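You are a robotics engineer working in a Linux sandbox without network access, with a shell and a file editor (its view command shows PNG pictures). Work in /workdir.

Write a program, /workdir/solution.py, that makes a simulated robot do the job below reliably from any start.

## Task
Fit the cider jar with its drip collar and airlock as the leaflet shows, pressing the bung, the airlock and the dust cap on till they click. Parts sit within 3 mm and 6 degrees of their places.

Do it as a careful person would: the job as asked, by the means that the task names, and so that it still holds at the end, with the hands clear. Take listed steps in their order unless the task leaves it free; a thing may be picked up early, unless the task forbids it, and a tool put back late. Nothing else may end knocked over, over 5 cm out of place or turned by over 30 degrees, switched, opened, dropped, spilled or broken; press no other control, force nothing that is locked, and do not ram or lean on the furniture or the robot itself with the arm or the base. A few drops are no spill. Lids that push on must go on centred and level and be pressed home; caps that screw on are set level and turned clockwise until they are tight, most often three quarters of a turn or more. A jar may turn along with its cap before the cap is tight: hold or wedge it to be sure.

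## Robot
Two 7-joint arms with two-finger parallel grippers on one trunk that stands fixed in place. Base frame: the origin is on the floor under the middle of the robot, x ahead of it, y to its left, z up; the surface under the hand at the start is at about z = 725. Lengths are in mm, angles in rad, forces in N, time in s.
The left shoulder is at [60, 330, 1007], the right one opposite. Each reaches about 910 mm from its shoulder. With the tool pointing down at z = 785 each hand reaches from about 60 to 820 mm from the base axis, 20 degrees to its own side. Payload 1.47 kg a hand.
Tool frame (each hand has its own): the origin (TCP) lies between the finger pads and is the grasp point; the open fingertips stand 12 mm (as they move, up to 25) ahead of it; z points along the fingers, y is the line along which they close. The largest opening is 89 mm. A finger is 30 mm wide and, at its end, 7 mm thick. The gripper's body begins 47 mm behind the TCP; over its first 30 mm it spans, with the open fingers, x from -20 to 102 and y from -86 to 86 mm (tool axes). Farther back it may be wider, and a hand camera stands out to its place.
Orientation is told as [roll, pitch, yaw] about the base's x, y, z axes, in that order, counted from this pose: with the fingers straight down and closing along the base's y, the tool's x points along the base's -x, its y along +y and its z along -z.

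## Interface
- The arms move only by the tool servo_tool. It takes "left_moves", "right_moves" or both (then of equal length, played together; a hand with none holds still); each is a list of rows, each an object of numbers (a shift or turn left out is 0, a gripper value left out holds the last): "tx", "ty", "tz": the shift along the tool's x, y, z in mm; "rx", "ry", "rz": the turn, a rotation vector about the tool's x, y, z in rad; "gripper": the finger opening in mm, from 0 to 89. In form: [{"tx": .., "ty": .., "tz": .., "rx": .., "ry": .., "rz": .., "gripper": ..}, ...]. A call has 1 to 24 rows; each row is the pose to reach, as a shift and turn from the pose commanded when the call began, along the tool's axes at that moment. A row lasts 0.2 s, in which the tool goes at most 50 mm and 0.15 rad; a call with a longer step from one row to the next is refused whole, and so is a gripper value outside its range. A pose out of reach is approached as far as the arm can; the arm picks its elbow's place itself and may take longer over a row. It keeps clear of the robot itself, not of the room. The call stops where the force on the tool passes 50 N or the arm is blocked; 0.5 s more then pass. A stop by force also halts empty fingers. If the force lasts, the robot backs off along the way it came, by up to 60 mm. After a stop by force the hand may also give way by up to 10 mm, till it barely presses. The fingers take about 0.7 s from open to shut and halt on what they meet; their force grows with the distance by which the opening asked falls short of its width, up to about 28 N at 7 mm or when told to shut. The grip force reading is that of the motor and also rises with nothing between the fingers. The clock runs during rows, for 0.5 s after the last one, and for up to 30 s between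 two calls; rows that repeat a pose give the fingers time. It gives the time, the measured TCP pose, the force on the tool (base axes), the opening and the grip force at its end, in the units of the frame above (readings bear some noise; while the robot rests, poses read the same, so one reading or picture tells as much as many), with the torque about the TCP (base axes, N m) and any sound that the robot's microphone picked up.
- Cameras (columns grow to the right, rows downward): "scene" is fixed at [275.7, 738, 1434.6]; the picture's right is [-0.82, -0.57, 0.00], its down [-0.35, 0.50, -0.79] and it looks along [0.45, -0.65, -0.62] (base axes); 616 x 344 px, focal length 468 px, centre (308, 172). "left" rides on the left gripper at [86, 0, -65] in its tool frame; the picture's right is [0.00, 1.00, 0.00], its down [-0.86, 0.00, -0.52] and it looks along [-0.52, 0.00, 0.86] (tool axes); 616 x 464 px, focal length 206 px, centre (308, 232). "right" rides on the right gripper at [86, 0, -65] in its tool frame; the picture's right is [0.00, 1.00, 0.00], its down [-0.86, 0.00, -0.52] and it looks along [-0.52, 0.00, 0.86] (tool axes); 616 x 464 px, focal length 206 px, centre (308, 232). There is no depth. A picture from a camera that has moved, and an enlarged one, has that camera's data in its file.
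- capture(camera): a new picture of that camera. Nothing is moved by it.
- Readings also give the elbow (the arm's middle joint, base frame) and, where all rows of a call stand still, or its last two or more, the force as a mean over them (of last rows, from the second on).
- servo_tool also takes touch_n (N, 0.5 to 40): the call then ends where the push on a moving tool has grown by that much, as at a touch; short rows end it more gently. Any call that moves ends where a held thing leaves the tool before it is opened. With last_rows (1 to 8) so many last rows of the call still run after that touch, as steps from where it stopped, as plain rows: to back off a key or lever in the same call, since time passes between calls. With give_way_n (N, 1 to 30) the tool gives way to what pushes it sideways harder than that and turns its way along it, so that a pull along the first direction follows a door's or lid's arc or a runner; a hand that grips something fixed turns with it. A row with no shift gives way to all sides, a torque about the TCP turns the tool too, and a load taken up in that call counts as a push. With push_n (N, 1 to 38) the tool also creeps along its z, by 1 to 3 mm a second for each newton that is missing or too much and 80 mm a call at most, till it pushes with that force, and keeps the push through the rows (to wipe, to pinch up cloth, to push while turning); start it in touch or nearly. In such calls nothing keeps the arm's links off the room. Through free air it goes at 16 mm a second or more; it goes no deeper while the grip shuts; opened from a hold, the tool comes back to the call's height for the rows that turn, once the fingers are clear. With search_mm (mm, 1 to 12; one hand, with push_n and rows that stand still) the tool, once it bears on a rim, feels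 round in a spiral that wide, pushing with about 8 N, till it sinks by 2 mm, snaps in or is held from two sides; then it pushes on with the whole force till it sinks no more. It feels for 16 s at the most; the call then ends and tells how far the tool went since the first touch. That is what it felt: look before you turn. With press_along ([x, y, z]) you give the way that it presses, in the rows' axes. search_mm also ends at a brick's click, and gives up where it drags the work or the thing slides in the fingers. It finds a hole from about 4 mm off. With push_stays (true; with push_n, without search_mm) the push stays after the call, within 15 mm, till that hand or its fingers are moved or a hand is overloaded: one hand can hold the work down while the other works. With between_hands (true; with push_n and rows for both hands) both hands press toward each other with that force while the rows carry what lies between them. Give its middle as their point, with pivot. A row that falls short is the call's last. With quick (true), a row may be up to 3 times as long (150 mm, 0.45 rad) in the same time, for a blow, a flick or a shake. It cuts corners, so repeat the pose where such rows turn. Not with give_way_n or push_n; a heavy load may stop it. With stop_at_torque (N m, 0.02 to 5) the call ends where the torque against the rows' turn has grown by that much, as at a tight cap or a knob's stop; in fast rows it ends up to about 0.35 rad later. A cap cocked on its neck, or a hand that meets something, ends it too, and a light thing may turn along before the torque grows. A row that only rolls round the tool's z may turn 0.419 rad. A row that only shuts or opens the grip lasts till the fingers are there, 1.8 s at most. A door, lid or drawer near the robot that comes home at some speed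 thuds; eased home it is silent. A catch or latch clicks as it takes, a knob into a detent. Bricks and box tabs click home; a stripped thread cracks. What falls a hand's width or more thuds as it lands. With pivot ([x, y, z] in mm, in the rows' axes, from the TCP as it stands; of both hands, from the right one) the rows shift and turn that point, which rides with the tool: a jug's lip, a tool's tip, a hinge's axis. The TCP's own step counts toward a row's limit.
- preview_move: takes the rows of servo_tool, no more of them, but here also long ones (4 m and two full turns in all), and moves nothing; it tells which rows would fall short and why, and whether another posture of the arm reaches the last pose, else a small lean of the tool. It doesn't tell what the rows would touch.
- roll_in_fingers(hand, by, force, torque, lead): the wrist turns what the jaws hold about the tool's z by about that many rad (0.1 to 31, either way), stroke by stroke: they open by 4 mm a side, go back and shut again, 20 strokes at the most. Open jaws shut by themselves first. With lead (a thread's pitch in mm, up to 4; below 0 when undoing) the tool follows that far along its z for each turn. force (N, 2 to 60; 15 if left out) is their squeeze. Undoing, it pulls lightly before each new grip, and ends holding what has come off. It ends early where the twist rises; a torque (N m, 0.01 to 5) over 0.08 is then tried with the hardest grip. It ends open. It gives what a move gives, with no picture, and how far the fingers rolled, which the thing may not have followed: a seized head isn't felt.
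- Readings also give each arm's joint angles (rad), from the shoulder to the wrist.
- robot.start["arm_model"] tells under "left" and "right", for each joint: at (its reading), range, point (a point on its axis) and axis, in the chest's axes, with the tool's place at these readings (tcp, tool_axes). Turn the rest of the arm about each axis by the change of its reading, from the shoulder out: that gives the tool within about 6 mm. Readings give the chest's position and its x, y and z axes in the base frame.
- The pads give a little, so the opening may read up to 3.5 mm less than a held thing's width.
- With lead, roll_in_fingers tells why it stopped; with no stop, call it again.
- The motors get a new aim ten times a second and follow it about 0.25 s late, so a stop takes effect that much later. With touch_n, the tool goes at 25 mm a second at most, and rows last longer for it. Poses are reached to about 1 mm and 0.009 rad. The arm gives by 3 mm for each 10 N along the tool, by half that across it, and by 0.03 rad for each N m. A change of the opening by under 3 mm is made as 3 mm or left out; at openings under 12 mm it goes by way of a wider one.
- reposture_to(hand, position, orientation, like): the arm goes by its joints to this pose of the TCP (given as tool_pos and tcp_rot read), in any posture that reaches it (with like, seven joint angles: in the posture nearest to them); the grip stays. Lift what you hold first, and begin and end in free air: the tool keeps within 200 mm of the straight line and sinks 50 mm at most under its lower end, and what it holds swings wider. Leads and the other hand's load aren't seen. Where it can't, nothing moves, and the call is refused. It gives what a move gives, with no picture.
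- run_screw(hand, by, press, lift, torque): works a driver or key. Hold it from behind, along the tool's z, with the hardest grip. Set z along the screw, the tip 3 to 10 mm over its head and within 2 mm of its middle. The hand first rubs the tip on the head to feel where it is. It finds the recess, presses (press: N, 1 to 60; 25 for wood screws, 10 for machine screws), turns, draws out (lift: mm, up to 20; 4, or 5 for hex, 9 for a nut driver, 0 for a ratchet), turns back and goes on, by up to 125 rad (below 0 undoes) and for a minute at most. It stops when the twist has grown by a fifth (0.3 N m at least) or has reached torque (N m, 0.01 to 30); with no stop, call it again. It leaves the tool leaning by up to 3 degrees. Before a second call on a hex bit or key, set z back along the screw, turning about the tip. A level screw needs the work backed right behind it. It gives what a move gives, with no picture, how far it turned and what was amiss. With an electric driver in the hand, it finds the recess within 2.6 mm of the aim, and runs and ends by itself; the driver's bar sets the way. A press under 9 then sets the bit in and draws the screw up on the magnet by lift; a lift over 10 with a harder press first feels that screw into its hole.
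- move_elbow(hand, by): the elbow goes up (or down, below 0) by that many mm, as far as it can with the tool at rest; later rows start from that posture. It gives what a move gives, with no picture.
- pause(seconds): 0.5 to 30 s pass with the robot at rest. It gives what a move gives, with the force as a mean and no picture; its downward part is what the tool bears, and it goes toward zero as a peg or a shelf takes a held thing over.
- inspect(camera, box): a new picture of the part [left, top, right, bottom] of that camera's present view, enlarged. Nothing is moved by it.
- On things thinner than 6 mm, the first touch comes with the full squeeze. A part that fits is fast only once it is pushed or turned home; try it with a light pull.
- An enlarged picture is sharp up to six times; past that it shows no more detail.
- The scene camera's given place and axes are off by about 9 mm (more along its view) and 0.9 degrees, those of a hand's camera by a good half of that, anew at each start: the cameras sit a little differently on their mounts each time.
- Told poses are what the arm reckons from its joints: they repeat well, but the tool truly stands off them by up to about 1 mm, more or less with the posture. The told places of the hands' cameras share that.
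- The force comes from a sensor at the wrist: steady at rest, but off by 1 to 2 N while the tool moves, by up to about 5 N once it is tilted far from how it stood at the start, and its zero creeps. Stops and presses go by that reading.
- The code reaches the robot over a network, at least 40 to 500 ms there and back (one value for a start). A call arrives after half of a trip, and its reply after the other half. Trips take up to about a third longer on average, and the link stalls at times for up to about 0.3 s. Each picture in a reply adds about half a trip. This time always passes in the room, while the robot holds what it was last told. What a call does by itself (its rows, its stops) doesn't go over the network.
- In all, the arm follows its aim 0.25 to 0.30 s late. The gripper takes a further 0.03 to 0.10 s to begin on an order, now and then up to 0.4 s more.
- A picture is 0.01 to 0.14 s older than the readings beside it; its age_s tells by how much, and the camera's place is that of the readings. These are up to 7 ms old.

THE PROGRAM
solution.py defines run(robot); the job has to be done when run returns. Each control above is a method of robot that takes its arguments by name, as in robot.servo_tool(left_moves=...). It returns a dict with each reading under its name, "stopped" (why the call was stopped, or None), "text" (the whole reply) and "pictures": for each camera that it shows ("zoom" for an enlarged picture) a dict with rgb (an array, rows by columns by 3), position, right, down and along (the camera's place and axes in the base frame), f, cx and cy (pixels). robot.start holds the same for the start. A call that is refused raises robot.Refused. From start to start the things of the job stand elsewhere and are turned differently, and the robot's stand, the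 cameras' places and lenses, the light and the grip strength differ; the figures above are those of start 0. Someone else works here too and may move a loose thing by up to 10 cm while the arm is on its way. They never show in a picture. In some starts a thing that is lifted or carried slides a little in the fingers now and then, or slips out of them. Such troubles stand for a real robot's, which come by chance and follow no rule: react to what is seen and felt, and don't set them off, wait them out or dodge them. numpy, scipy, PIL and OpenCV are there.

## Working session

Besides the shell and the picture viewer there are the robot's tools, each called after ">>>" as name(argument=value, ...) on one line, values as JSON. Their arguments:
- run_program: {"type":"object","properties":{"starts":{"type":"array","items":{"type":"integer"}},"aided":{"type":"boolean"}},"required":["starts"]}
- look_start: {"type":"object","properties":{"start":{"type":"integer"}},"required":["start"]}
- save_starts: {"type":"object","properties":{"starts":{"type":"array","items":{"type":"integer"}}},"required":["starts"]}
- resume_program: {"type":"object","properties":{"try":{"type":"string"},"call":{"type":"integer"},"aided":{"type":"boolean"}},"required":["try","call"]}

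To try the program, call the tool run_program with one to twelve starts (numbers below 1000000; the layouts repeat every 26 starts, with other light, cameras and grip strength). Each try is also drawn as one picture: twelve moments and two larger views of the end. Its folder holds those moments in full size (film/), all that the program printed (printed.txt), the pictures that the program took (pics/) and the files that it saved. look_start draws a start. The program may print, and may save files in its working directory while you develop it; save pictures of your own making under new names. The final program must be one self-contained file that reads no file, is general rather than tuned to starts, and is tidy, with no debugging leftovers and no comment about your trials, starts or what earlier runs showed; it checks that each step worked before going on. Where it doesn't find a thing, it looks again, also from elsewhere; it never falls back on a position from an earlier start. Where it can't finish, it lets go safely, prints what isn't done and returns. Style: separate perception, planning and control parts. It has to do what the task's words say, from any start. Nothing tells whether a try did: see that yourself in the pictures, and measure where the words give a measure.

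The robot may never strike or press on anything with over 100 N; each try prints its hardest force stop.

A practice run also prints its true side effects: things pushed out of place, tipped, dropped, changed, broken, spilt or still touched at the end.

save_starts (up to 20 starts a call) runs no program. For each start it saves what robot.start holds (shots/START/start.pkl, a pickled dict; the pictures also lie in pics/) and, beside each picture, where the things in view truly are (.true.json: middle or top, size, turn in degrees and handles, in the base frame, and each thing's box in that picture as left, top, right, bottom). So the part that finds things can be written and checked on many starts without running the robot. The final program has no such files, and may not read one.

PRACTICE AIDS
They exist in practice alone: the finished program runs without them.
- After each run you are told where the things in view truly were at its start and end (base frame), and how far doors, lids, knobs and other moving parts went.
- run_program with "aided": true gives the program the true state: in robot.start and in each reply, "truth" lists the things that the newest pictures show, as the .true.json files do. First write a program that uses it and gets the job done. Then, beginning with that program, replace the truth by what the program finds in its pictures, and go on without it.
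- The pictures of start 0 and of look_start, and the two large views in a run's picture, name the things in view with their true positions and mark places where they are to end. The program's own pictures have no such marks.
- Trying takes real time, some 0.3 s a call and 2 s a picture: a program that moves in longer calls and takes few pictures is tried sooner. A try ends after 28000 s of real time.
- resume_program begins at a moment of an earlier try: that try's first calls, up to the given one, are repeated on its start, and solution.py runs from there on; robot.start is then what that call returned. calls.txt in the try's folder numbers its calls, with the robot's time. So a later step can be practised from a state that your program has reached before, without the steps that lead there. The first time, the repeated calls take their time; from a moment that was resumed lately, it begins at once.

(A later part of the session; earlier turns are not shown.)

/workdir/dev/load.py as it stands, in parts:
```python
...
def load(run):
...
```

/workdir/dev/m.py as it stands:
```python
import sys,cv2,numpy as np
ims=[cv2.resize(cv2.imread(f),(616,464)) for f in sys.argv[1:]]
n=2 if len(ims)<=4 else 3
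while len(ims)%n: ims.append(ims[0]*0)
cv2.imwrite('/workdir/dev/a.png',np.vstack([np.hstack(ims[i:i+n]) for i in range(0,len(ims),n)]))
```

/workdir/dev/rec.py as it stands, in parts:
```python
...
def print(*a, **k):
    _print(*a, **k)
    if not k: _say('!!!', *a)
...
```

View /workdir/runs/075_start1119/film.png

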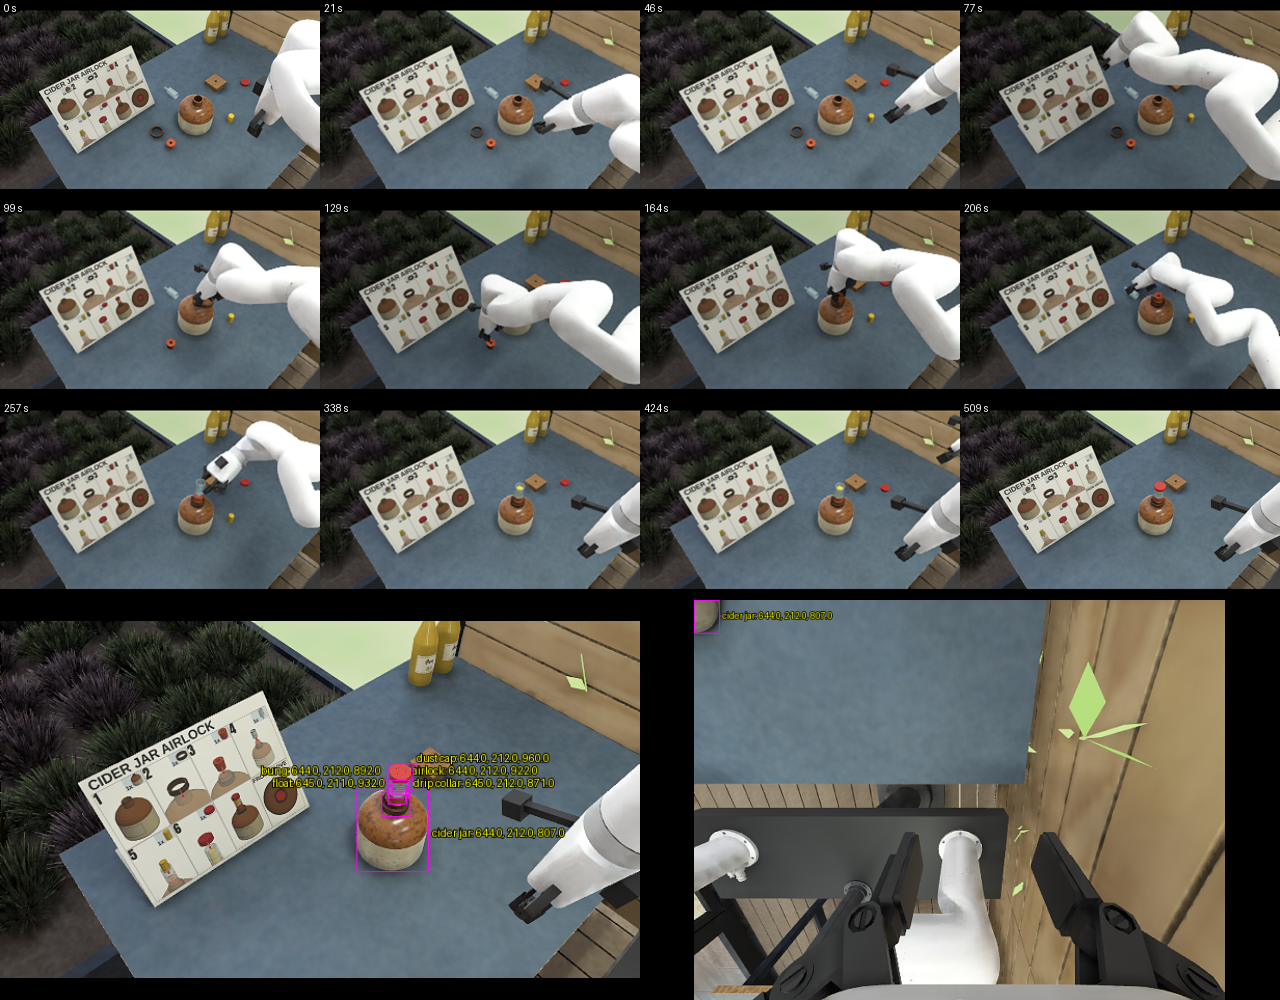

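>>> run_program(starts=[1124,1125,1126,1127,1128,1129,1130,1132,1133,1134,1209,1235])

```text
start 1124: the program ran to its end; ended at 434 s after 283 calls; force stops 0; side effects: none; picture: runs/076_start1124/film.png
truly, at the start (base frame, mm): cider jar middle [502.0, 208.0, 807.0], turned -35.0 degrees; drip collar middle [695.0, 376.0, 733.0], turned -25.0 degrees; float middle [614.0, -56.0, 745.0], turned -10.0 degrees; bung middle [644.0, 242.0, 742.0], turned -6.0 degrees; airlock middle [587.0, -245.0, 743.0], turned 88.0 degrees; dust cap middle [781.0, -90.0, 732.0], turned 24.0 degrees
truly, at the end (base frame, mm): cider jar middle [502.0, 208.0, 807.0], turned -35.0 degrees; drip collar middle [503.0, 208.0, 871.0], turned -47.0 degrees; float middle [502.0, 209.0, 932.0], turned 24.0 degrees; bung middle [502.0, 208.0, 892.0], turned 3.0 degrees; airlock middle [502.0, 208.0, 922.0], turned -122.0 degrees; dust cap middle [502.0, 208.0, 960.0], turned 103.0 degrees
bung: it is not where it was
All parts are fitted.

start 1125: the program ran to its end; ended at 383 s after 276 calls; force stops 0; side effects: none; picture: runs/076_start1125/film.png
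truly, at the start (base frame, mm): cider jar middle [569.0, -33.0, 807.0], turned -119.0 degrees; drip collar middle [559.0, 252.0, 733.0], turned -131.0 degrees; float middle [617.0, -190.0, 745.0], turned 29.0 degrees; bung middle [845.0, 188.0, 742.0], turned -130.0 degrees; airlock middle [651.0, 157.0, 743.0], turned -73.0 degrees; dust cap middle [835.0, -21.0, 732.0], turned 5.0 degrees
truly, at the end (base frame, mm): cider jar middle [569.0, -33.0, 807.0], turned -119.0 degrees; drip collar middle [569.0, -33.0, 871.0], turned -154.0 degrees; float middle [570.0, -33.0, 932.0], turned 41.0 degrees; bung middle [569.0, -33.0, 892.0], turned -152.0 degrees; airlock middle [569.0, -33.0, 922.0], turned 156.0 degrees; dust cap middle [569.0, -33.0, 960.0], turned 15.0 degrees
All parts are fitted.

start 1126: the program ran to its end; ended at 356 s after 251 calls; force stops 0; side effects: none; picture: runs/076_start1126/film.png
truly, at the start (base frame, mm): cider jar middle [599.0, 141.0, 807.0], turned 135.0 degrees; drip collar middle [764.0, 547.0, 733.0], turned -169.0 degrees; float middle [669.0, 349.0, 745.0], turned 159.0 degrees; bung middle [754.0, 338.0, 742.0], turned 135.0 degrees; airlock middle [663.0, -41.0, 743.0], turned -175.0 degrees; dust cap middle [771.0, -133.0, 732.0], turned 84.0 degrees
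truly, at the end (base frame, mm): cider jar middle [599.0, 141.0, 807.0], turned 135.0 degrees; drip collar middle [599.0, 140.0, 871.0], turned 146.0 degrees; float middle [599.0, 141.0, 932.0], turned 136.0 degrees; bung middle [599.0, 141.0, 892.0], turned 123.0 degrees; airlock middle [599.0, 141.0, 922.0], turned -147.0 degrees; dust cap middle [599.0, 141.0, 960.0], turned 117.0 degrees
All parts are fitted.

start 1127: the program ran to its end; ended at 350 s after 247 calls; force stops 0; side effects: none; picture: runs/076_start1127/film.png
truly, at the start (base frame, mm): cider jar middle [545.0, 86.0, 807.0], turned -153.0 degrees; drip collar middle [635.0, 367.0, 733.0], turned 136.0 degrees; float middle [640.0, -99.0, 745.0], turned -158.0 degrees; bung middle [731.0, 44.0, 742.0], turned 161.0 degrees; airlock middle [547.0, -71.0, 743.0], turned 19.0 degrees; dust cap middle [619.0, -252.0, 732.0], turned -12.0 degrees; airlock holder middle [740.0, -90.0, 739.0], turned -90.0 degrees
truly, at the end (base frame, mm): cider jar middle [545.0, 86.0, 807.0], turned -153.0 degrees; drip collar middle [545.0, 86.0, 871.0], turned 113.0 degrees; float middle [544.0, 86.0, 932.0], turned -147.0 degrees; bung middle [545.0, 86.0, 892.0], turned 161.0 degrees; airlock middle [545.0, 86.0, 922.0], turned 156.0 degrees; dust cap middle [545.0, 86.0, 960.0], turned 22.0 degrees
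All parts are fitted.

start 1128: the program ran to its end; ended at 383 s after 288 calls; force stops 0; side effects: none; picture: runs/076_start1128/film.png
truly, at the start (base frame, mm): cider jar middle [628.0, 194.0, 807.0], turned -80.0 degrees; drip collar middle [620.0, 481.0, 733.0], turned -37.0 degrees; float middle [599.0, 20.0, 745.0], turned 92.0 degrees; bung middle [678.0, 357.0, 742.0], turned -143.0 degrees; airlock middle [813.0, 190.0, 743.0], turned -110.0 degrees; dust cap middle [499.0, -14.0, 732.0], turned -177.0 degrees
truly, at the end (base frame, mm): cider jar middle [628.0, 194.0, 807.0], turned -80.0 degrees; drip collar middle [629.0, 193.0, 871.0], turned -60.0 degrees; float middle [629.0, 194.0, 932.0], turned 114.0 degrees; bung middle [628.0, 194.0, 892.0], turned -166.0 degrees; airlock middle [628.0, 194.0, 922.0], turned -145.0 degrees; dust cap middle [628.0, 194.0, 960.0], turned -154.0 degrees
bung: it is not where it was
All parts are fitted.

start 1129: the program ran to its end; ended at 574 s after 368 calls; force stops 0; side effects: none; picture: runs/076_start1129/film.png
truly, at the start (base frame, mm): cider jar middle [485.0, 127.0, 807.0], turned -32.0 degrees; drip collar middle [652.0, 340.0, 733.0], turned -133.0 degrees; float middle [632.0, -87.0, 745.0], turned 164.0 degrees; bung middle [656.0, 85.0, 742.0], turned 98.0 degrees; airlock middle [831.0, -36.0, 743.0], turned -138.0 degrees; dust cap middle [623.0, -202.0, 732.0], turned -119.0 degrees
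truly, at the end (base frame, mm): cider jar middle [485.0, 127.0, 807.0], turned -32.0 degrees; drip collar middle [485.0, 127.0, 871.0], turned -167.0 degrees; float middle [632.0, -87.0, 745.0], turned 164.0 degrees; bung middle [485.0, 127.0, 892.0], turned 109.0 degrees; airlock middle [923.0, -33.0, 744.0], turned -59.0 degrees; dust cap middle [623.0, -202.0, 732.0], turned -119.0 degrees
airlock: it is not where it was
airlock: no arm can take it where it lies
airlock: no arm can take it where it lies
airlock: no arm can take it where it lies
airlock: no arm can take it where it lies
airlock: no arm can take it where it lies
airlock: no arm can take it where it lies
airlock: no arm can take it where it lies
Not fitted: airlock, float, dust cap.

start 1130: the program ran to its end; ended at 500 s after 340 calls; force stops 0; side effects: none; picture: runs/076_start1130/film.png
truly, at the start (base frame, mm): cider jar middle [534.0, 156.0, 807.0], turned -23.0 degrees; drip collar middle [611.0, 311.0, 733.0], turned -3.0 degrees; float middle [770.0, 257.0, 745.0], turned 16.0 degrees; bung middle [650.0, 535.0, 742.0], turned -131.0 degrees; airlock middle [793.0, 159.0, 743.0], turned -109.0 degrees; dust cap middle [622.0, -148.0, 732.0], turned 89.0 degrees; airlock holder middle [740.0, 10.0, 739.0], turned -90.0 degrees
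truly, at the end (base frame, mm): cider jar middle [534.0, 156.0, 807.0], turned -23.0 degrees; drip collar middle [534.0, 155.0, 871.0], turned -14.0 degrees; float middle [534.0, 156.0, 932.0], turned 4.0 degrees; bung middle [534.0, 156.0, 892.0], turned -177.0 degrees; airlock middle [534.0, 156.0, 922.0], turned 71.0 degrees; dust cap middle [534.0, 156.0, 960.0], turned 112.0 degrees
airlock: it is not where it was
float: no arm can take it where it lies
All parts are fitted.

start 1132: the program ran to its end; ended at 327 s after 248 calls; force stops 0; side effects: none; picture: runs/076_start1132/film.png
truly, at the start (base frame, mm): cider jar middle [476.0, 131.0, 807.0], turned 151.0 degrees; drip collar middle [482.0, 299.0, 733.0], turned 105.0 degrees; float middle [676.0, 48.0, 745.0], turned -24.0 degrees; bung middle [504.0, 443.0, 742.0], turned 8.0 degrees; airlock middle [553.0, -152.0, 743.0], turned -110.0 degrees; dust cap middle [515.0, -44.0, 732.0], turned 53.0 degrees; airlock holder middle [690.0, -40.0, 739.0], turned -90.0 degrees
truly, at the end (base frame, mm): cider jar middle [476.0, 131.0, 807.0], turned 151.0 degrees; drip collar middle [476.0, 131.0, 871.0], turned 80.0 degrees; float middle [476.0, 131.0, 932.0], turned -13.0 degrees; bung middle [476.0, 131.0, 892.0], turned -37.0 degrees; airlock middle [476.0, 131.0, 922.0], turned -113.0 degrees; dust cap middle [476.0, 131.0, 960.0], turned 65.0 degrees
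All parts are fitted.

start 1133: the program ran to its end; ended at 400 s after 298 calls; force stops 0; side effects: none; picture: runs/076_start1133/film.png
truly, at the start (base frame, mm): cider jar middle [729.0, 155.0, 807.0], turned -16.0 degrees; drip collar middle [572.0, 176.0, 733.0], turned -95.0 degrees; float middle [544.0, 106.0, 745.0], turned 118.0 degrees; bung middle [832.0, -73.0, 742.0], turned 59.0 degrees; airlock middle [585.0, -115.0, 743.0], turned 83.0 degrees; dust cap middle [606.0, -242.0, 732.0], turned -76.0 degrees
truly, at the end (base frame, mm): cider jar middle [729.0, 155.0, 807.0], turned -16.0 degrees; drip collar middle [729.0, 155.0, 871.0], turned -39.0 degrees; float middle [730.0, 156.0, 932.0], turned 136.0 degrees; bung middle [729.0, 155.0, 892.0], turned 92.0 degrees; airlock middle [729.0, 155.0, 922.0], turned 158.0 degrees; dust cap middle [729.0, 155.0, 960.0], turned -43.0 degrees
All parts are fitted.

start 1134: the program ran to its end; ended at 362 s after 268 calls; force stops 0; side effects: none; picture: runs/076_start1134/film.png
truly, at the start (base frame, mm): cider jar middle [720.0, 137.0, 807.0], turned 165.0 degrees; drip collar middle [613.0, 407.0, 733.0], turned 127.0 degrees; float middle [640.0, -14.0, 745.0], turned 21.0 degrees; bung middle [860.0, -50.0, 742.0], turned 145.0 degrees; airlock middle [649.0, -139.0, 743.0], turned -140.0 degrees; dust cap middle [604.0, -244.0, 732.0], turned -41.0 degrees
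truly, at the end (base frame, mm): cider jar middle [720.0, 137.0, 807.0], turned 165.0 degrees; drip collar middle [720.0, 137.0, 871.0], turned 93.0 degrees; float middle [719.0, 137.0, 932.0], turned 23.0 degrees; bung middle [720.0, 137.0, 892.0], turned 158.0 degrees; airlock middle [720.0, 137.0, 922.0], turned -146.0 degrees; dust cap middle [720.0, 137.0, 960.0], turned -7.0 degrees
All parts are fitted.

start 1209: the program ran to its end; ended at 466 s after 288 calls; force stops 0; side effects: none; picture: runs/076_start1209/film.png
truly, at the start (base frame, mm): cider jar middle [529.0, 353.0, 807.0], turned 45.0 degrees; drip collar middle [705.0, 282.0, 733.0], turned -113.0 degrees; float middle [761.0, 30.0, 745.0], turned -105.0 degrees; bung middle [620.0, 167.0, 742.0], turned -69.0 degrees; airlock middle [679.0, 130.0, 743.0], turned -90.0 degrees; dust cap middle [524.0, -317.0, 732.0], turned -77.0 degrees; airlock holder middle [690.0, -90.0, 739.0], turned -90.0 degrees
truly, at the end (base frame, mm): cider jar middle [529.0, 353.0, 807.0], turned 45.0 degrees; drip collar middle [530.0, 352.0, 871.0], turned -113.0 degrees; float middle [530.0, 352.0, 932.0], turned -80.0 degrees; bung middle [529.0, 353.0, 892.0], turned -53.0 degrees; airlock middle [529.0, 353.0, 922.0], turned 167.0 degrees; dust cap middle [529.0, 353.0, 960.0], turned -22.0 degrees
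bung: it is not where it was
All parts are fitted.

start 1235: the program ran to its end; ended at 346 s after 237 calls; force stops 0; side effects: none; picture: runs/076_start1235/film.png
truly, at the start (base frame, mm): cider jar middle [529.0, 352.0, 807.0], turned 45.0 degrees; drip collar middle [705.0, 281.0, 733.0], turned -113.0 degrees; float middle [761.0, 29.0, 745.0], turned -105.0 degrees; bung middle [620.0, 166.0, 742.0], turned -69.0 degrees; airlock middle [679.0, 130.0, 743.0], turned -90.0 degrees; dust cap middle [524.0, -317.0, 732.0], turned -77.0 degrees; airlock holder middle [690.0, -90.0, 739.0], turned -90.0 degrees
truly, at the end (base frame, mm): cider jar middle [529.0, 352.0, 807.0], turned 45.0 degrees; drip collar middle [530.0, 352.0, 871.0], turned -101.0 degrees; float middle [529.0, 352.0, 932.0], turned -80.0 degrees; bung middle [529.0, 352.0, 892.0], turned -47.0 degrees; airlock middle [529.0, 352.0, 922.0], turned 168.0 degrees; dust cap middle [529.0, 352.0, 960.0], turned -21.0 degrees
All parts are fitted.
```

View /workdir/runs/076_start1129/film.png

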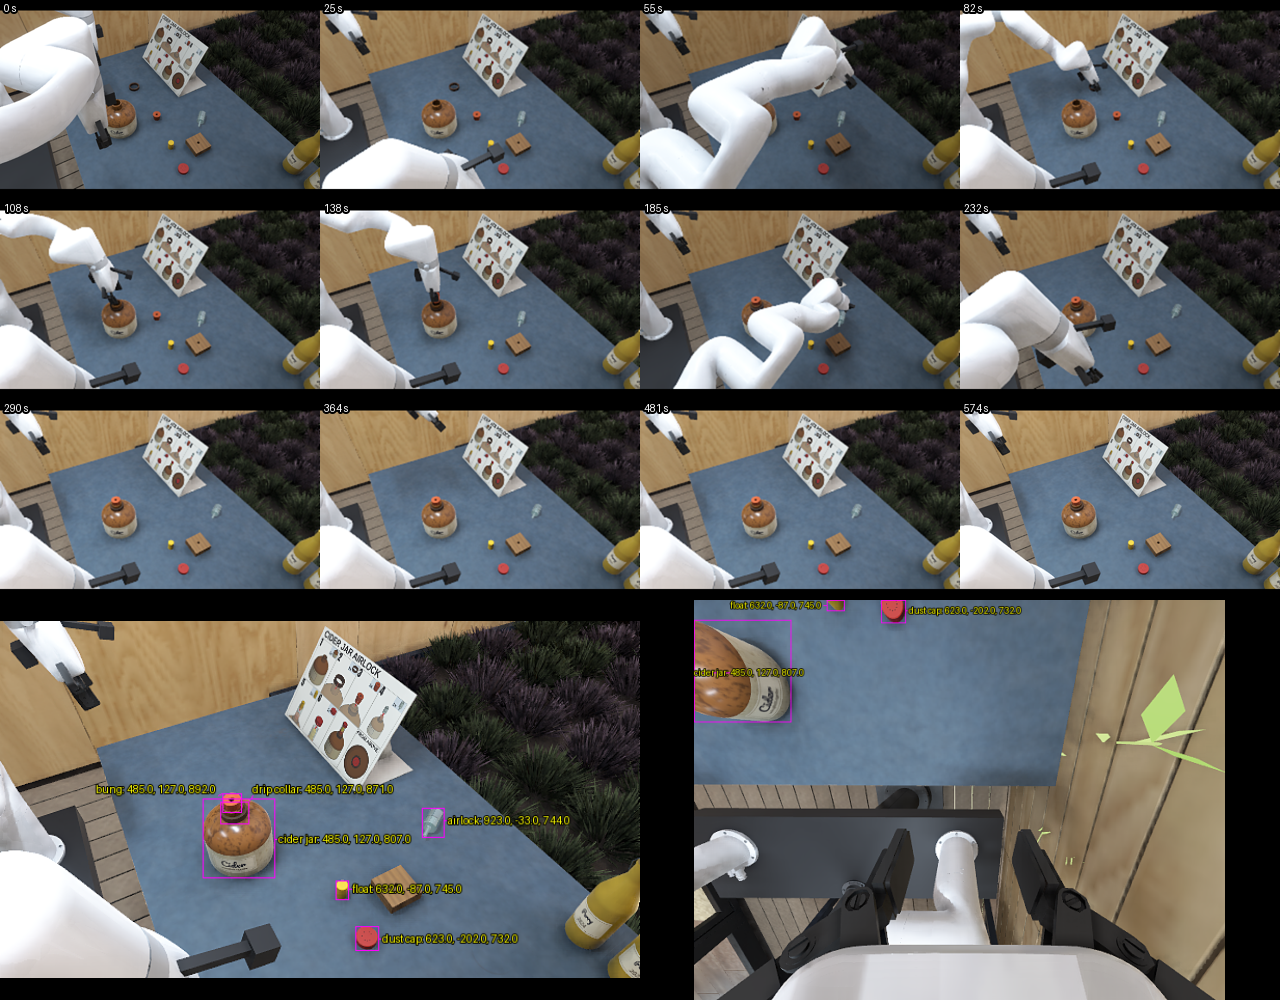

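```bash
cd /workdir; wc -l runs/076_start1129/calls.txt; sed -n 125,215p runs/076_start1129/calls.txt | cut -c1-200; ls runs/076_start1129/pics | head -150 | tr '\n' ' '
```

```text
368 runs/076_start1129/calls.txt
125 185.6 s inspect
126 190.7 s servo_tool
127 190.9 s inspect
128 192.9 s servo_tool
129 195.5 s reposture_to
130 197.4 s reposture_to
131 199.9 s reposture_to
132 202.4 s reposture_to
133 203.6 s servo_tool
134 203.8 s capture
135 205.7 s reposture_to
136 207.3 s reposture_to
137 207.6 s capture
138 209.3 s reposture_to
139 209.5 s capture
140 211.5 s reposture_to
141 213.2 s reposture_to
142 213.4 s capture
143 215.8 s reposture_to
144 217.2 s reposture_to
145 219.0 s reposture_to
146 220.2 s servo_tool
147 220.4 s capture
148 222.2 s reposture_to
149 224.0 s reposture_to
150 224.2 s capture
151 226.1 s reposture_to
152 226.3 s capture
153 228.1 s reposture_to
154 229.7 s reposture_to
155 229.9 s capture
156 232.3 s reposture_to
157 233.7 s reposture_to
158 235.9 s reposture_to
159 237.5 s reposture_to
160 237.7 s inspect
161 241.9 s reposture_to
162 243.3 s reposture_to
163 245.9 s reposture_to
164 247.7 s reposture_to
165 247.9 s inspect
166 253.6 s reposture_to
167 256.1 s reposture_to
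168 258.7 s reposture_to
169 258.9 s capture
170 260.8 s reposture_to
171 262.4 s reposture_to
172 262.7 s capture
173 264.3 s reposture_to
174 264.6 s capture
175 266.5 s reposture_to
176 268.2 s reposture_to
177 268.4 s capture
178 270.2 s reposture_to
179 272.4 s reposture_to
180 274.2 s reposture_to
181 274.4 s capture
182 276.9 s reposture_to
183 278.6 s reposture_to
184 278.8 s capture
185 281.3 s reposture_to
186 281.5 s capture
187 284.1 s reposture_to
188 285.6 s reposture_to
189 285.9 s capture
190 288.4 s reposture_to
191 289.8 s reposture_to
192 292.1 s reposture_to
193 293.5 s reposture_to
194 293.7 s inspect
195 297.4 s reposture_to
196 298.8 s reposture_to
197 301.5 s reposture_to
198 303.2 s reposture_to
199 303.5 s inspect
200 309.3 s reposture_to
201 311.1 s reposture_to
202 312.9 s reposture_to
203 313.1 s capture
204 315.6 s reposture_to
205 318.0 s reposture_to
206 318.3 s capture
207 320.8 s reposture_to
208 321.0 s capture
209 322.7 s reposture_to
210 324.3 s reposture_to
211 324.5 s capture
212 327.0 s reposture_to
213 328.4 s reposture_to
214 330.9 s reposture_to
215 331.1 s capture
000_left.json 000_left.png 000_right.json 000_right.png 000_scene.json 000_scene.png 015_zoom.json 015_zoom.png 017_zoom.json 017_zoom.png 022_zoom.json 022_zoom.png 024_zoom.json 024_zoom.png 028_left.json 028_left.png 032_left.json 032_left.png 034_left.json 034_left.png 038_left.json 038_left.png 043_right.json 043_right.png 046_right.json 046_right.png 049_right.json 049_right.png 052_right.json 052_right.png 058_zoom.json 058_zoom.png 062_zoom.json 062_zoom.png 066_zoom.json 066_zoom.png 069_zoom.json 069_zoom.png 074_zoom.json 074_zoom.png 077_zoom.json 077_zoom.png 078_zoom.json 078_zoom.png 081_zoom.json 081_zoom.png 083_zoom.json 083_zoom.png 091_zoom.json 091_zoom.png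 094_zoom.json 094_zoom.png 099_zoom.json 099_zoom.png 102_zoom.json 102_zoom.png 106_zoom.json 106_zoom.png 111_zoom.json 111_zoom.png 112_zoom.json 112_zoom.png 115_zoom.json 115_zoom.png 117_zoom.json 117_zoom.png 139_zoom.json 139_zoom.png 142_zoom.json 142_zoom.png 151_zoom.json 151_zoom.png 153_zoom.json 153_zoom.png 161_left.json 161_left.png 165_left.json 165_left.png 167_left.json 167_left.png 170_left.json 170_left.png 176_right.json 176_right.png 179_right.json 179_right.png 181_right.json 181_right.png 184_right.json 184_right.png 190_zoom.json 190_zoom.png 196_zoom.json 196_zoom.png 200_left.json 200_left.png 204_left.json 204_left.png 206_left.json 206_left.png 209_left.json 209_left.png 214_right.json 214_right.png 217_right.json 217_right.png 219_right.json 219_right.png 222_right.json 222_right.png 228_zoom.json 228_zoom.png 233_zoom.json 233_zoom.png 238_left.json 238_left.png 241_left.json 241_left.png 243_left.json 243_left.png 246_left.json 246_left.png 251_right.json 251_right.png 254_right.json 254_right.png 256_right.json 256_right.png 259_right.json 259_right.png 265_zoom.json 265_zoom.png 268_zoom.json 268_zoom.png 271_left.json 271_left.png 275_left.json 275_left.png 277_left.json 277_left.png 280_left.json 280_left.png 284_right.json 284_right.png 287_right.json 287_right.png 289_right.json 289_right.png 293_right.json 293_right.png 
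```

```bash
cd /workdir; sed -n 106,130p runs/076_start1129/calls.txt; P=runs/076_start1129/pics; python3 dev/m.py $P/139_zoom.png $P/142_zoom.png $P/151_zoom.png $P/153_zoom.png runs/076_start1129/film/06_*.png; for n in 139 142 151 153; do python3 -c "
import json;d=json.load(open('$P/${n}_zoom.json'));print($n,{k:d[k] for k in d if k in('position','along','f','age_s','camera')})"; done
```

```text
106 155.4 s servo_tool
107 156.7 s servo_tool
108 158.0 s servo_tool
109 159.4 s servo_tool
110 160.7 s servo_tool
111 162.0 s servo_tool
112 163.4 s servo_tool
113 164.9 s servo_tool
114 166.9 s servo_tool
115 167.1 s inspect
116 168.8 s reposture_to
117 170.4 s reposture_to
118 170.6 s inspect
119 175.7 s reposture_to
120 177.5 s reposture_to
121 178.6 s servo_tool
122 181.1 s reposture_to
123 183.5 s reposture_to
124 185.4 s reposture_to
125 185.6 s inspect
126 190.7 s servo_tool
127 190.9 s inspect
128 192.9 s servo_tool
129 195.5 s reposture_to
130 197.4 s reposture_to
139 {'position': [562.1, 94.5, 1031.0], 'along': [-0.4807, 0.2011, -0.8535], 'f': 599.5, 'age_s': 0.037}
142 {'position': [794.7, 79.7, 1172.4], 'along': [0.0524, -0.0016, -0.9987], 'f': 1444.3, 'age_s': 0.032}
151 {'position': [834.8, 16.2, 926.2], 'along': [0.1174, -0.1618, -0.9798], 'f': 714.0, 'age_s': 0.027}
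153 {'position': [846.0, 8.5, 856.1], 'along': [0.1177, -0.1619, -0.9798], 'f': 457.2, 'age_s': 0.017}
```

```bash
cd /workdir; grep -n "not where it was" -B32 -A22 solution.py | sed -n 1,220p
```

```text
1965-        planners = [(hand, bench.planner(hand)) for hand in bench.hands]
1966-        for kind in (None, *staging_kinds(body.shape)):
1967-            options = [(cost, grasp, hand) for hand, planner in planners for cost, grasp in
1968-                       (staging_options(planner, body, kind) if kind
1969-                        else fitting_options(planner, body, bench.jar))]
1970-            for _, grasp, hand in sorted(options, key=lambda option: option[0])[:8]:
1971-                hover = shifted(grasp.tool, HOVER * way_out(grasp.tool))
1972-                if bench.go_near(hand, grasp, hover, 2 * body.shape.radius + PLAY, body):
1973-                    return self.pick(hand, grasp)
1974-        return self.shove(body)
1975-
1976-    def shove(self, body):
1977-        """Pushes a part that no arm can take along the table into the open."""
1978-        bench = self.bench
1979-        options = [(*option, hand) for hand in bench.hands if body.centre[2] < TABLE + 50
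1980-                   for option in shoving_options(bench.planner(hand), body)]
1981-        for _, stance, shift, hand in sorted(options, key=lambda option: option[0])[:8]:
1982-            if bench.go_near(hand, stance, raised(stance.tool, HOVER), 0.0, body):
1983-                if not hand.move(stance.tool, 5.0, touch=4):
1984-                    hand.move(shifted(stance.tool, shift), 5.0, touch=4)
1985-                    hand.move(shifted(hand.pose, -8 * unit(shift)))
1986-                hand.withdraw()
1987-                self.surveyed = False
1988-                return None
1989-        raise Setback("no arm can take it where it lies")
1990-
1991-    def pick(self, hand, grasp):
1992-        body, stack = grasp.body, self.bench.stack
1993-        for reach in (9.0, 3.0):
1994-            view = hand.close_view(body.centre, view_size(body.shape))
1995-            body, fit = refit_resting(view, body, stack, reach)
1996-            if not fit.sure:
1997:                raise Setback("it is not where it was")
1998-            if reach > 3 and seems_flipped(view, body, fit, stack):
1999-                return body.flipped
2000-            tool = aligned(grasp.tool[:3, :3], grasp.held, body)
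2001-            if hand.move(tool, 5.0, touch=5):
2002-                if gap(hand.pose, tool)[0] > 4:
2003-                    raise Setback("the fingers met something on the way to it")
2004-                hand.withdraw(2)
2005-        hand.grasp(body.moved(inverse(hand.pose)))
2006-        hand.withdraw()
2007-        self.check_hold(hand)
2008-        return None
2009-
2010-    def check_hold(self, hand, view=None):
2011-        """Measures how the part sits between the fingers."""
2012-        held = hand.held
2013-        view = view or hand.close_view(apply(hand.pose, held.centre), view_size(held.shape))
2014-        held, fit = fit_in_hand(view, hand.held)
2015-        if fit.support < 0.7:
2016-            held, fit = best_of([(held, fit), fit_in_hand(view, hand.held, 16.0, 0.6)])
2017-        if not fit.sure:
2018-            raise Setback("it can't be made out between the fingers")
2019-        hand.held = held
--
2041-
2042-        def sight(tool):
2043-            edges = visible_edges(hand.outlook(tool), [host], [held.moved(tool), *others])
2044-            return len(edges.points)
2045-
2046-        for stance in bench.planner(hand).placings(held, [release_pose(held, bench.jar)])[:5]:
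2047-            back = -heading(bearing(stance.tool[:3, 0] + stance.tool[:3, 2]))
2048-            above = raised(stance.tool, hold_depth(held) + 22)
2049-            tools = [shifted(above, step * back) for step in (0, 25, 50)]
2050-            for tool in sorted(tools, key=sight)[::-1]:
2051-                if bench.go_near(hand, stance, tool, hand.opening):
2052-                    return stance
2053-        return None
2054-
2055-    def sight_host(self, hand, view, host, reach):
2056-        """Fits what the held part goes into; gives it and the fit."""
2057-        shapes = {host.shape, JAR} if host.shape is BUNG else {host.shape}
2058-        shift = pose(host.foot - seated(host.shape, self.bench.jar).foot)
2059-        stack = sorted((body.moved(shift) for body in self.bench.stack),
2060-                       key=lambda body: body.shape is not host.shape)
2061-        sought = [body for body in stack if body.shape in shapes]
2062-        others = [hand.held.moved(view.tool), *(body for body in stack if body.shape not in shapes)]
2063-        (host, *_), fit = fit_upright(view, sought, others, reach)
2064-        return host, fit
2065-
2066-    def insert(self, hand, stance):
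2067-        """Aims the held part at its host by sight and lowers it in; tells whether it went in."""
2068-        bench, shape, axes = self.bench, hand.held.shape, stance.tool[:3, :3]
2069-        seat = SEATS[shape]
2070-        host = seated(seat.host, bench.jar)
2071-        host, fit = self.sight_host(hand, hand.close_view(host.top, 90), host, 9.0)
2072-        if not fit.sure:
2073:            raise Setback("the jar is not where it was")
2074-        if seat.host is not AIRLOCK:
2075-            bench.jar = standing(JAR, host.foot)
2076-        for height in (11.0, 6.0):
2077-            if not self.usable(hand, stance):
2078-                return False
2079-            tool = aligned(axes, hand.held, upright(shape, host.top + height * UP))
2080-            if hand.move(tool, 5.0, touch=5):
2081-                raise Setback("the hand met something above the jar")
2082-            low_end = apply(hand.pose, hand.held.at(shape.height / 3))
2083-            view = hand.close_view(low_end, view_size(shape) + 10)
2084-            self.check_hold(hand, view)
2085-            if shape is not CAP:
2086-                nearer, fit = self.sight_host(hand, view, host, 2.0)
2087-                if fit.evidence < -15:
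2088:                    raise Setback("the jar is not where it was")
2089-                host = nearer if fit.sure else host
2090-        entry = aligned(axes, hand.held, upright(shape, host.top))
2091-        hand.move(raised(entry, 2.5), 2.0)
2092-        if self.lower(hand, entry):
2093-            return True
2094-        hand.move(at_height(hand.pose, entry[2, 3] + 22), 4.0)
2095-        return False
2096-
2097-    def usable(self, hand, stance):
2098-        """Whether a planned stance still serves, now that the part has moved in the fingers."""
2099-        held = hand.held
2100-        tool = aligned(stance.tool[:3, :3], held, release_pose(held, self.bench.jar))
2101-        openings = 2 * held.shape.radius + np.array([0, PLAY])
2102-        return (gap(stance.tool, tool)[1] < 0.25
2103-                and hand.chain.follow(hand.posture, tool) is not None
2104-                and bool(self.bench.planner(hand).stances([tool], [held], openings)))
2105-
2106-    def lower(self, hand, entry):
2107-        """Lowers the held part by feel from where it enters its host, and presses it home."""
2108-        shape = hand.held.shape
2109-        end = raised(entry, -hold_depth(hand.held))
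2110-        hand.tare()
2111-        if shape is BUNG:
2112-            self.note_bedding()
2113-        hand.sink(raised(end, -3 * (shape is COLLAR)))
2114-        inside = hand.pose[2, 3] < end[2, 3] + 4.5 or hand.heard("snap")
2115-        if inside and shape in (BUNG, AIRLOCK):
2116-            hand.push_home(raised(end, -4.5), SEATS[shape].force)
2117-            self.note_press(hand, shape)
2118-        return inside
2119-
2120-    def secure(self, body):
2121-        """Makes a part that lies in its seat click; gives it as seen afterwards."""
2122-        bench, shape = self.bench, body.shape
2123-        steps = [self.press, self.fetch if shape is BUNG else self.reseat]
2124-        for step in steps[::-1] if self.jolted else steps:
2125-            heard = len(bench.sounds)
2126-            body = step(body)
2127-            if body is None or len(bench.sounds) > heard:
2128-                break
2129-        return body
2130-
2131-    def sinkage(self, body):
2132-        return seated(body.shape, self.bench.jar).centre[2] - body.centre[2]
2133-
2134-    def sight_on_jar(self, hand, body, others):
2135-        body, fit = fit_freely(hand.close_view(body.top, 110), body, others, 5.0, 0.1)
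2136-        if not fit.sure:
2137:            raise Setback("it is not where it was")
2138-        return body
2139-
2140-    def press(self, body):
2141-        """Presses on a part from above with the fingertips."""
2142-        bench, shape = self.bench, body.shape
2143-        opening, holds = pressing_holds(shape)
2144-        hand, stance = bench.reach_for(body, holds, opening, 30)
2145-        body = self.sight_on_jar(hand, body, bench.stack)
2146-        contact = aligned(stance.tool[:3, :3], stance.held, with_top_at(shape, body.top))
2147-        hand.grip(opening)
2148-        for height in (14.0, 6.0):
2149-            hand.move(raised(contact, height), 5.0, touch=5)
2150-        hand.tare()
2151-        floor = raised(contact, self.sinkage(body) - 10)
2152-        hand.move(at_height(hand.pose, floor[2, 3]), 1.5, touch=2)
2153-        shift, spin = hand.push(floor, PRESS_LIMIT, SEATS[shape].force)
2154-        self.note_press(hand, shape)
2155-        hand.nudge(shift + 3 * UP, spin)
2156-        hand.move(raised(hand.pose, 45))
2157-        hand.grip(WIDE)
2158-        return bench.find_on_jar(shape, hand)
2159-
```

View /workdir/dev/a.png

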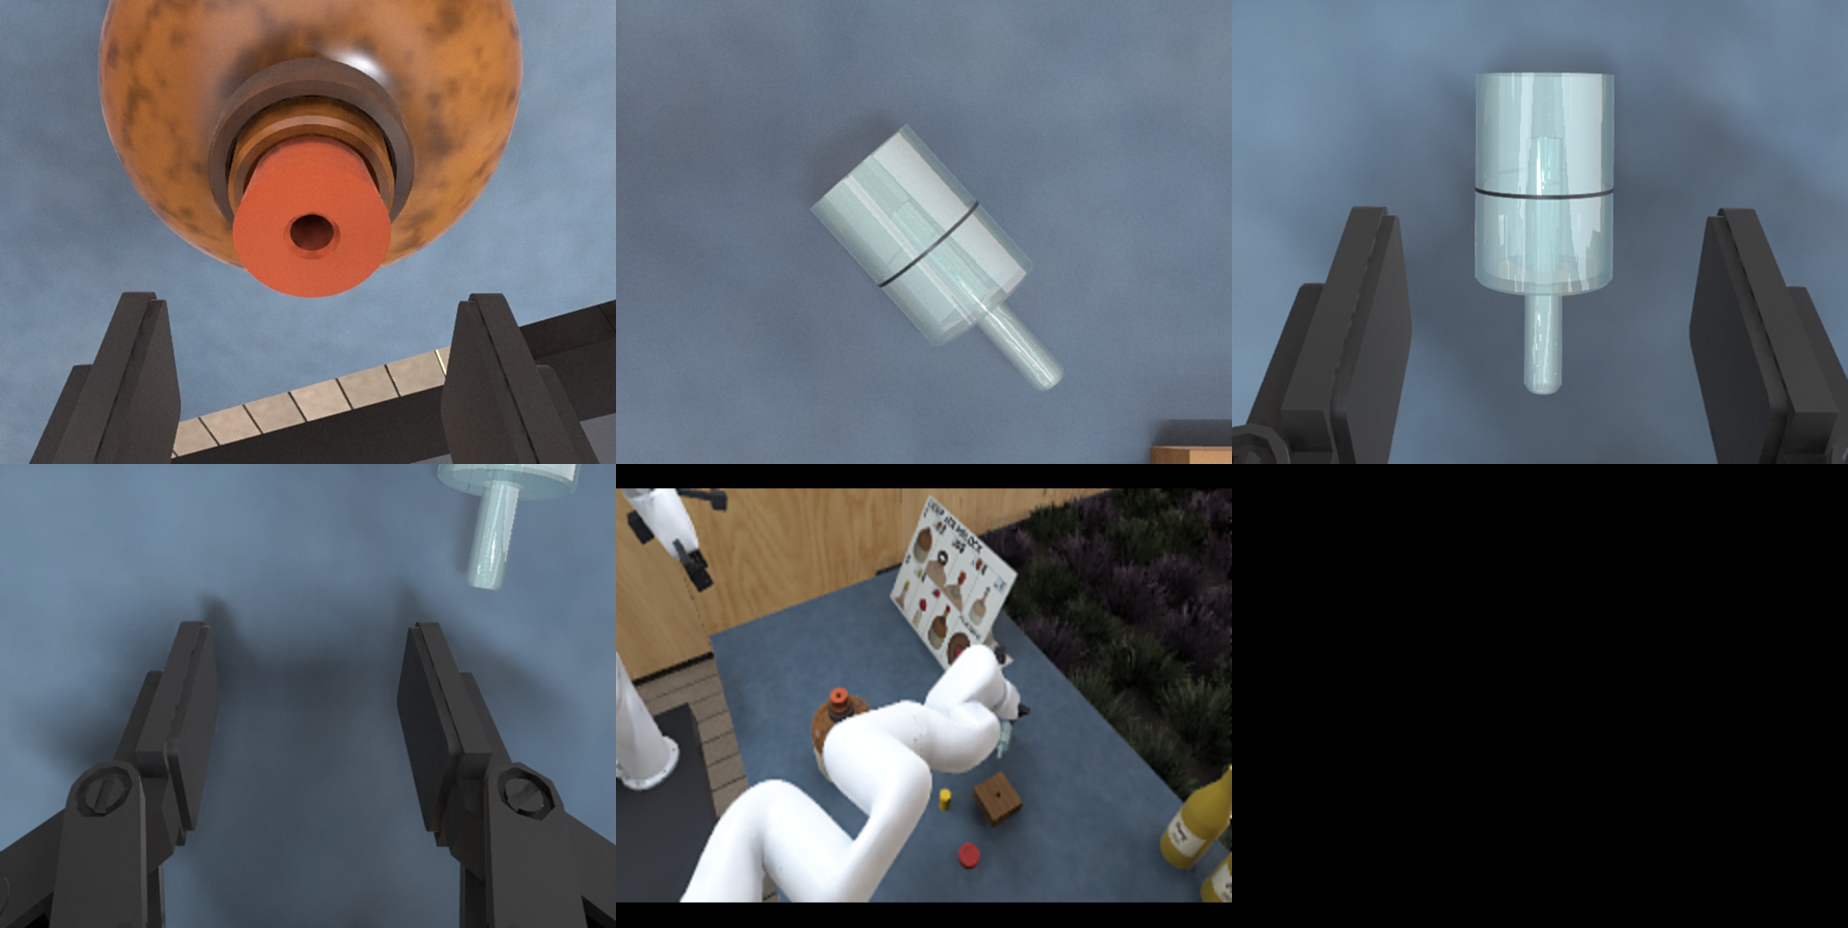

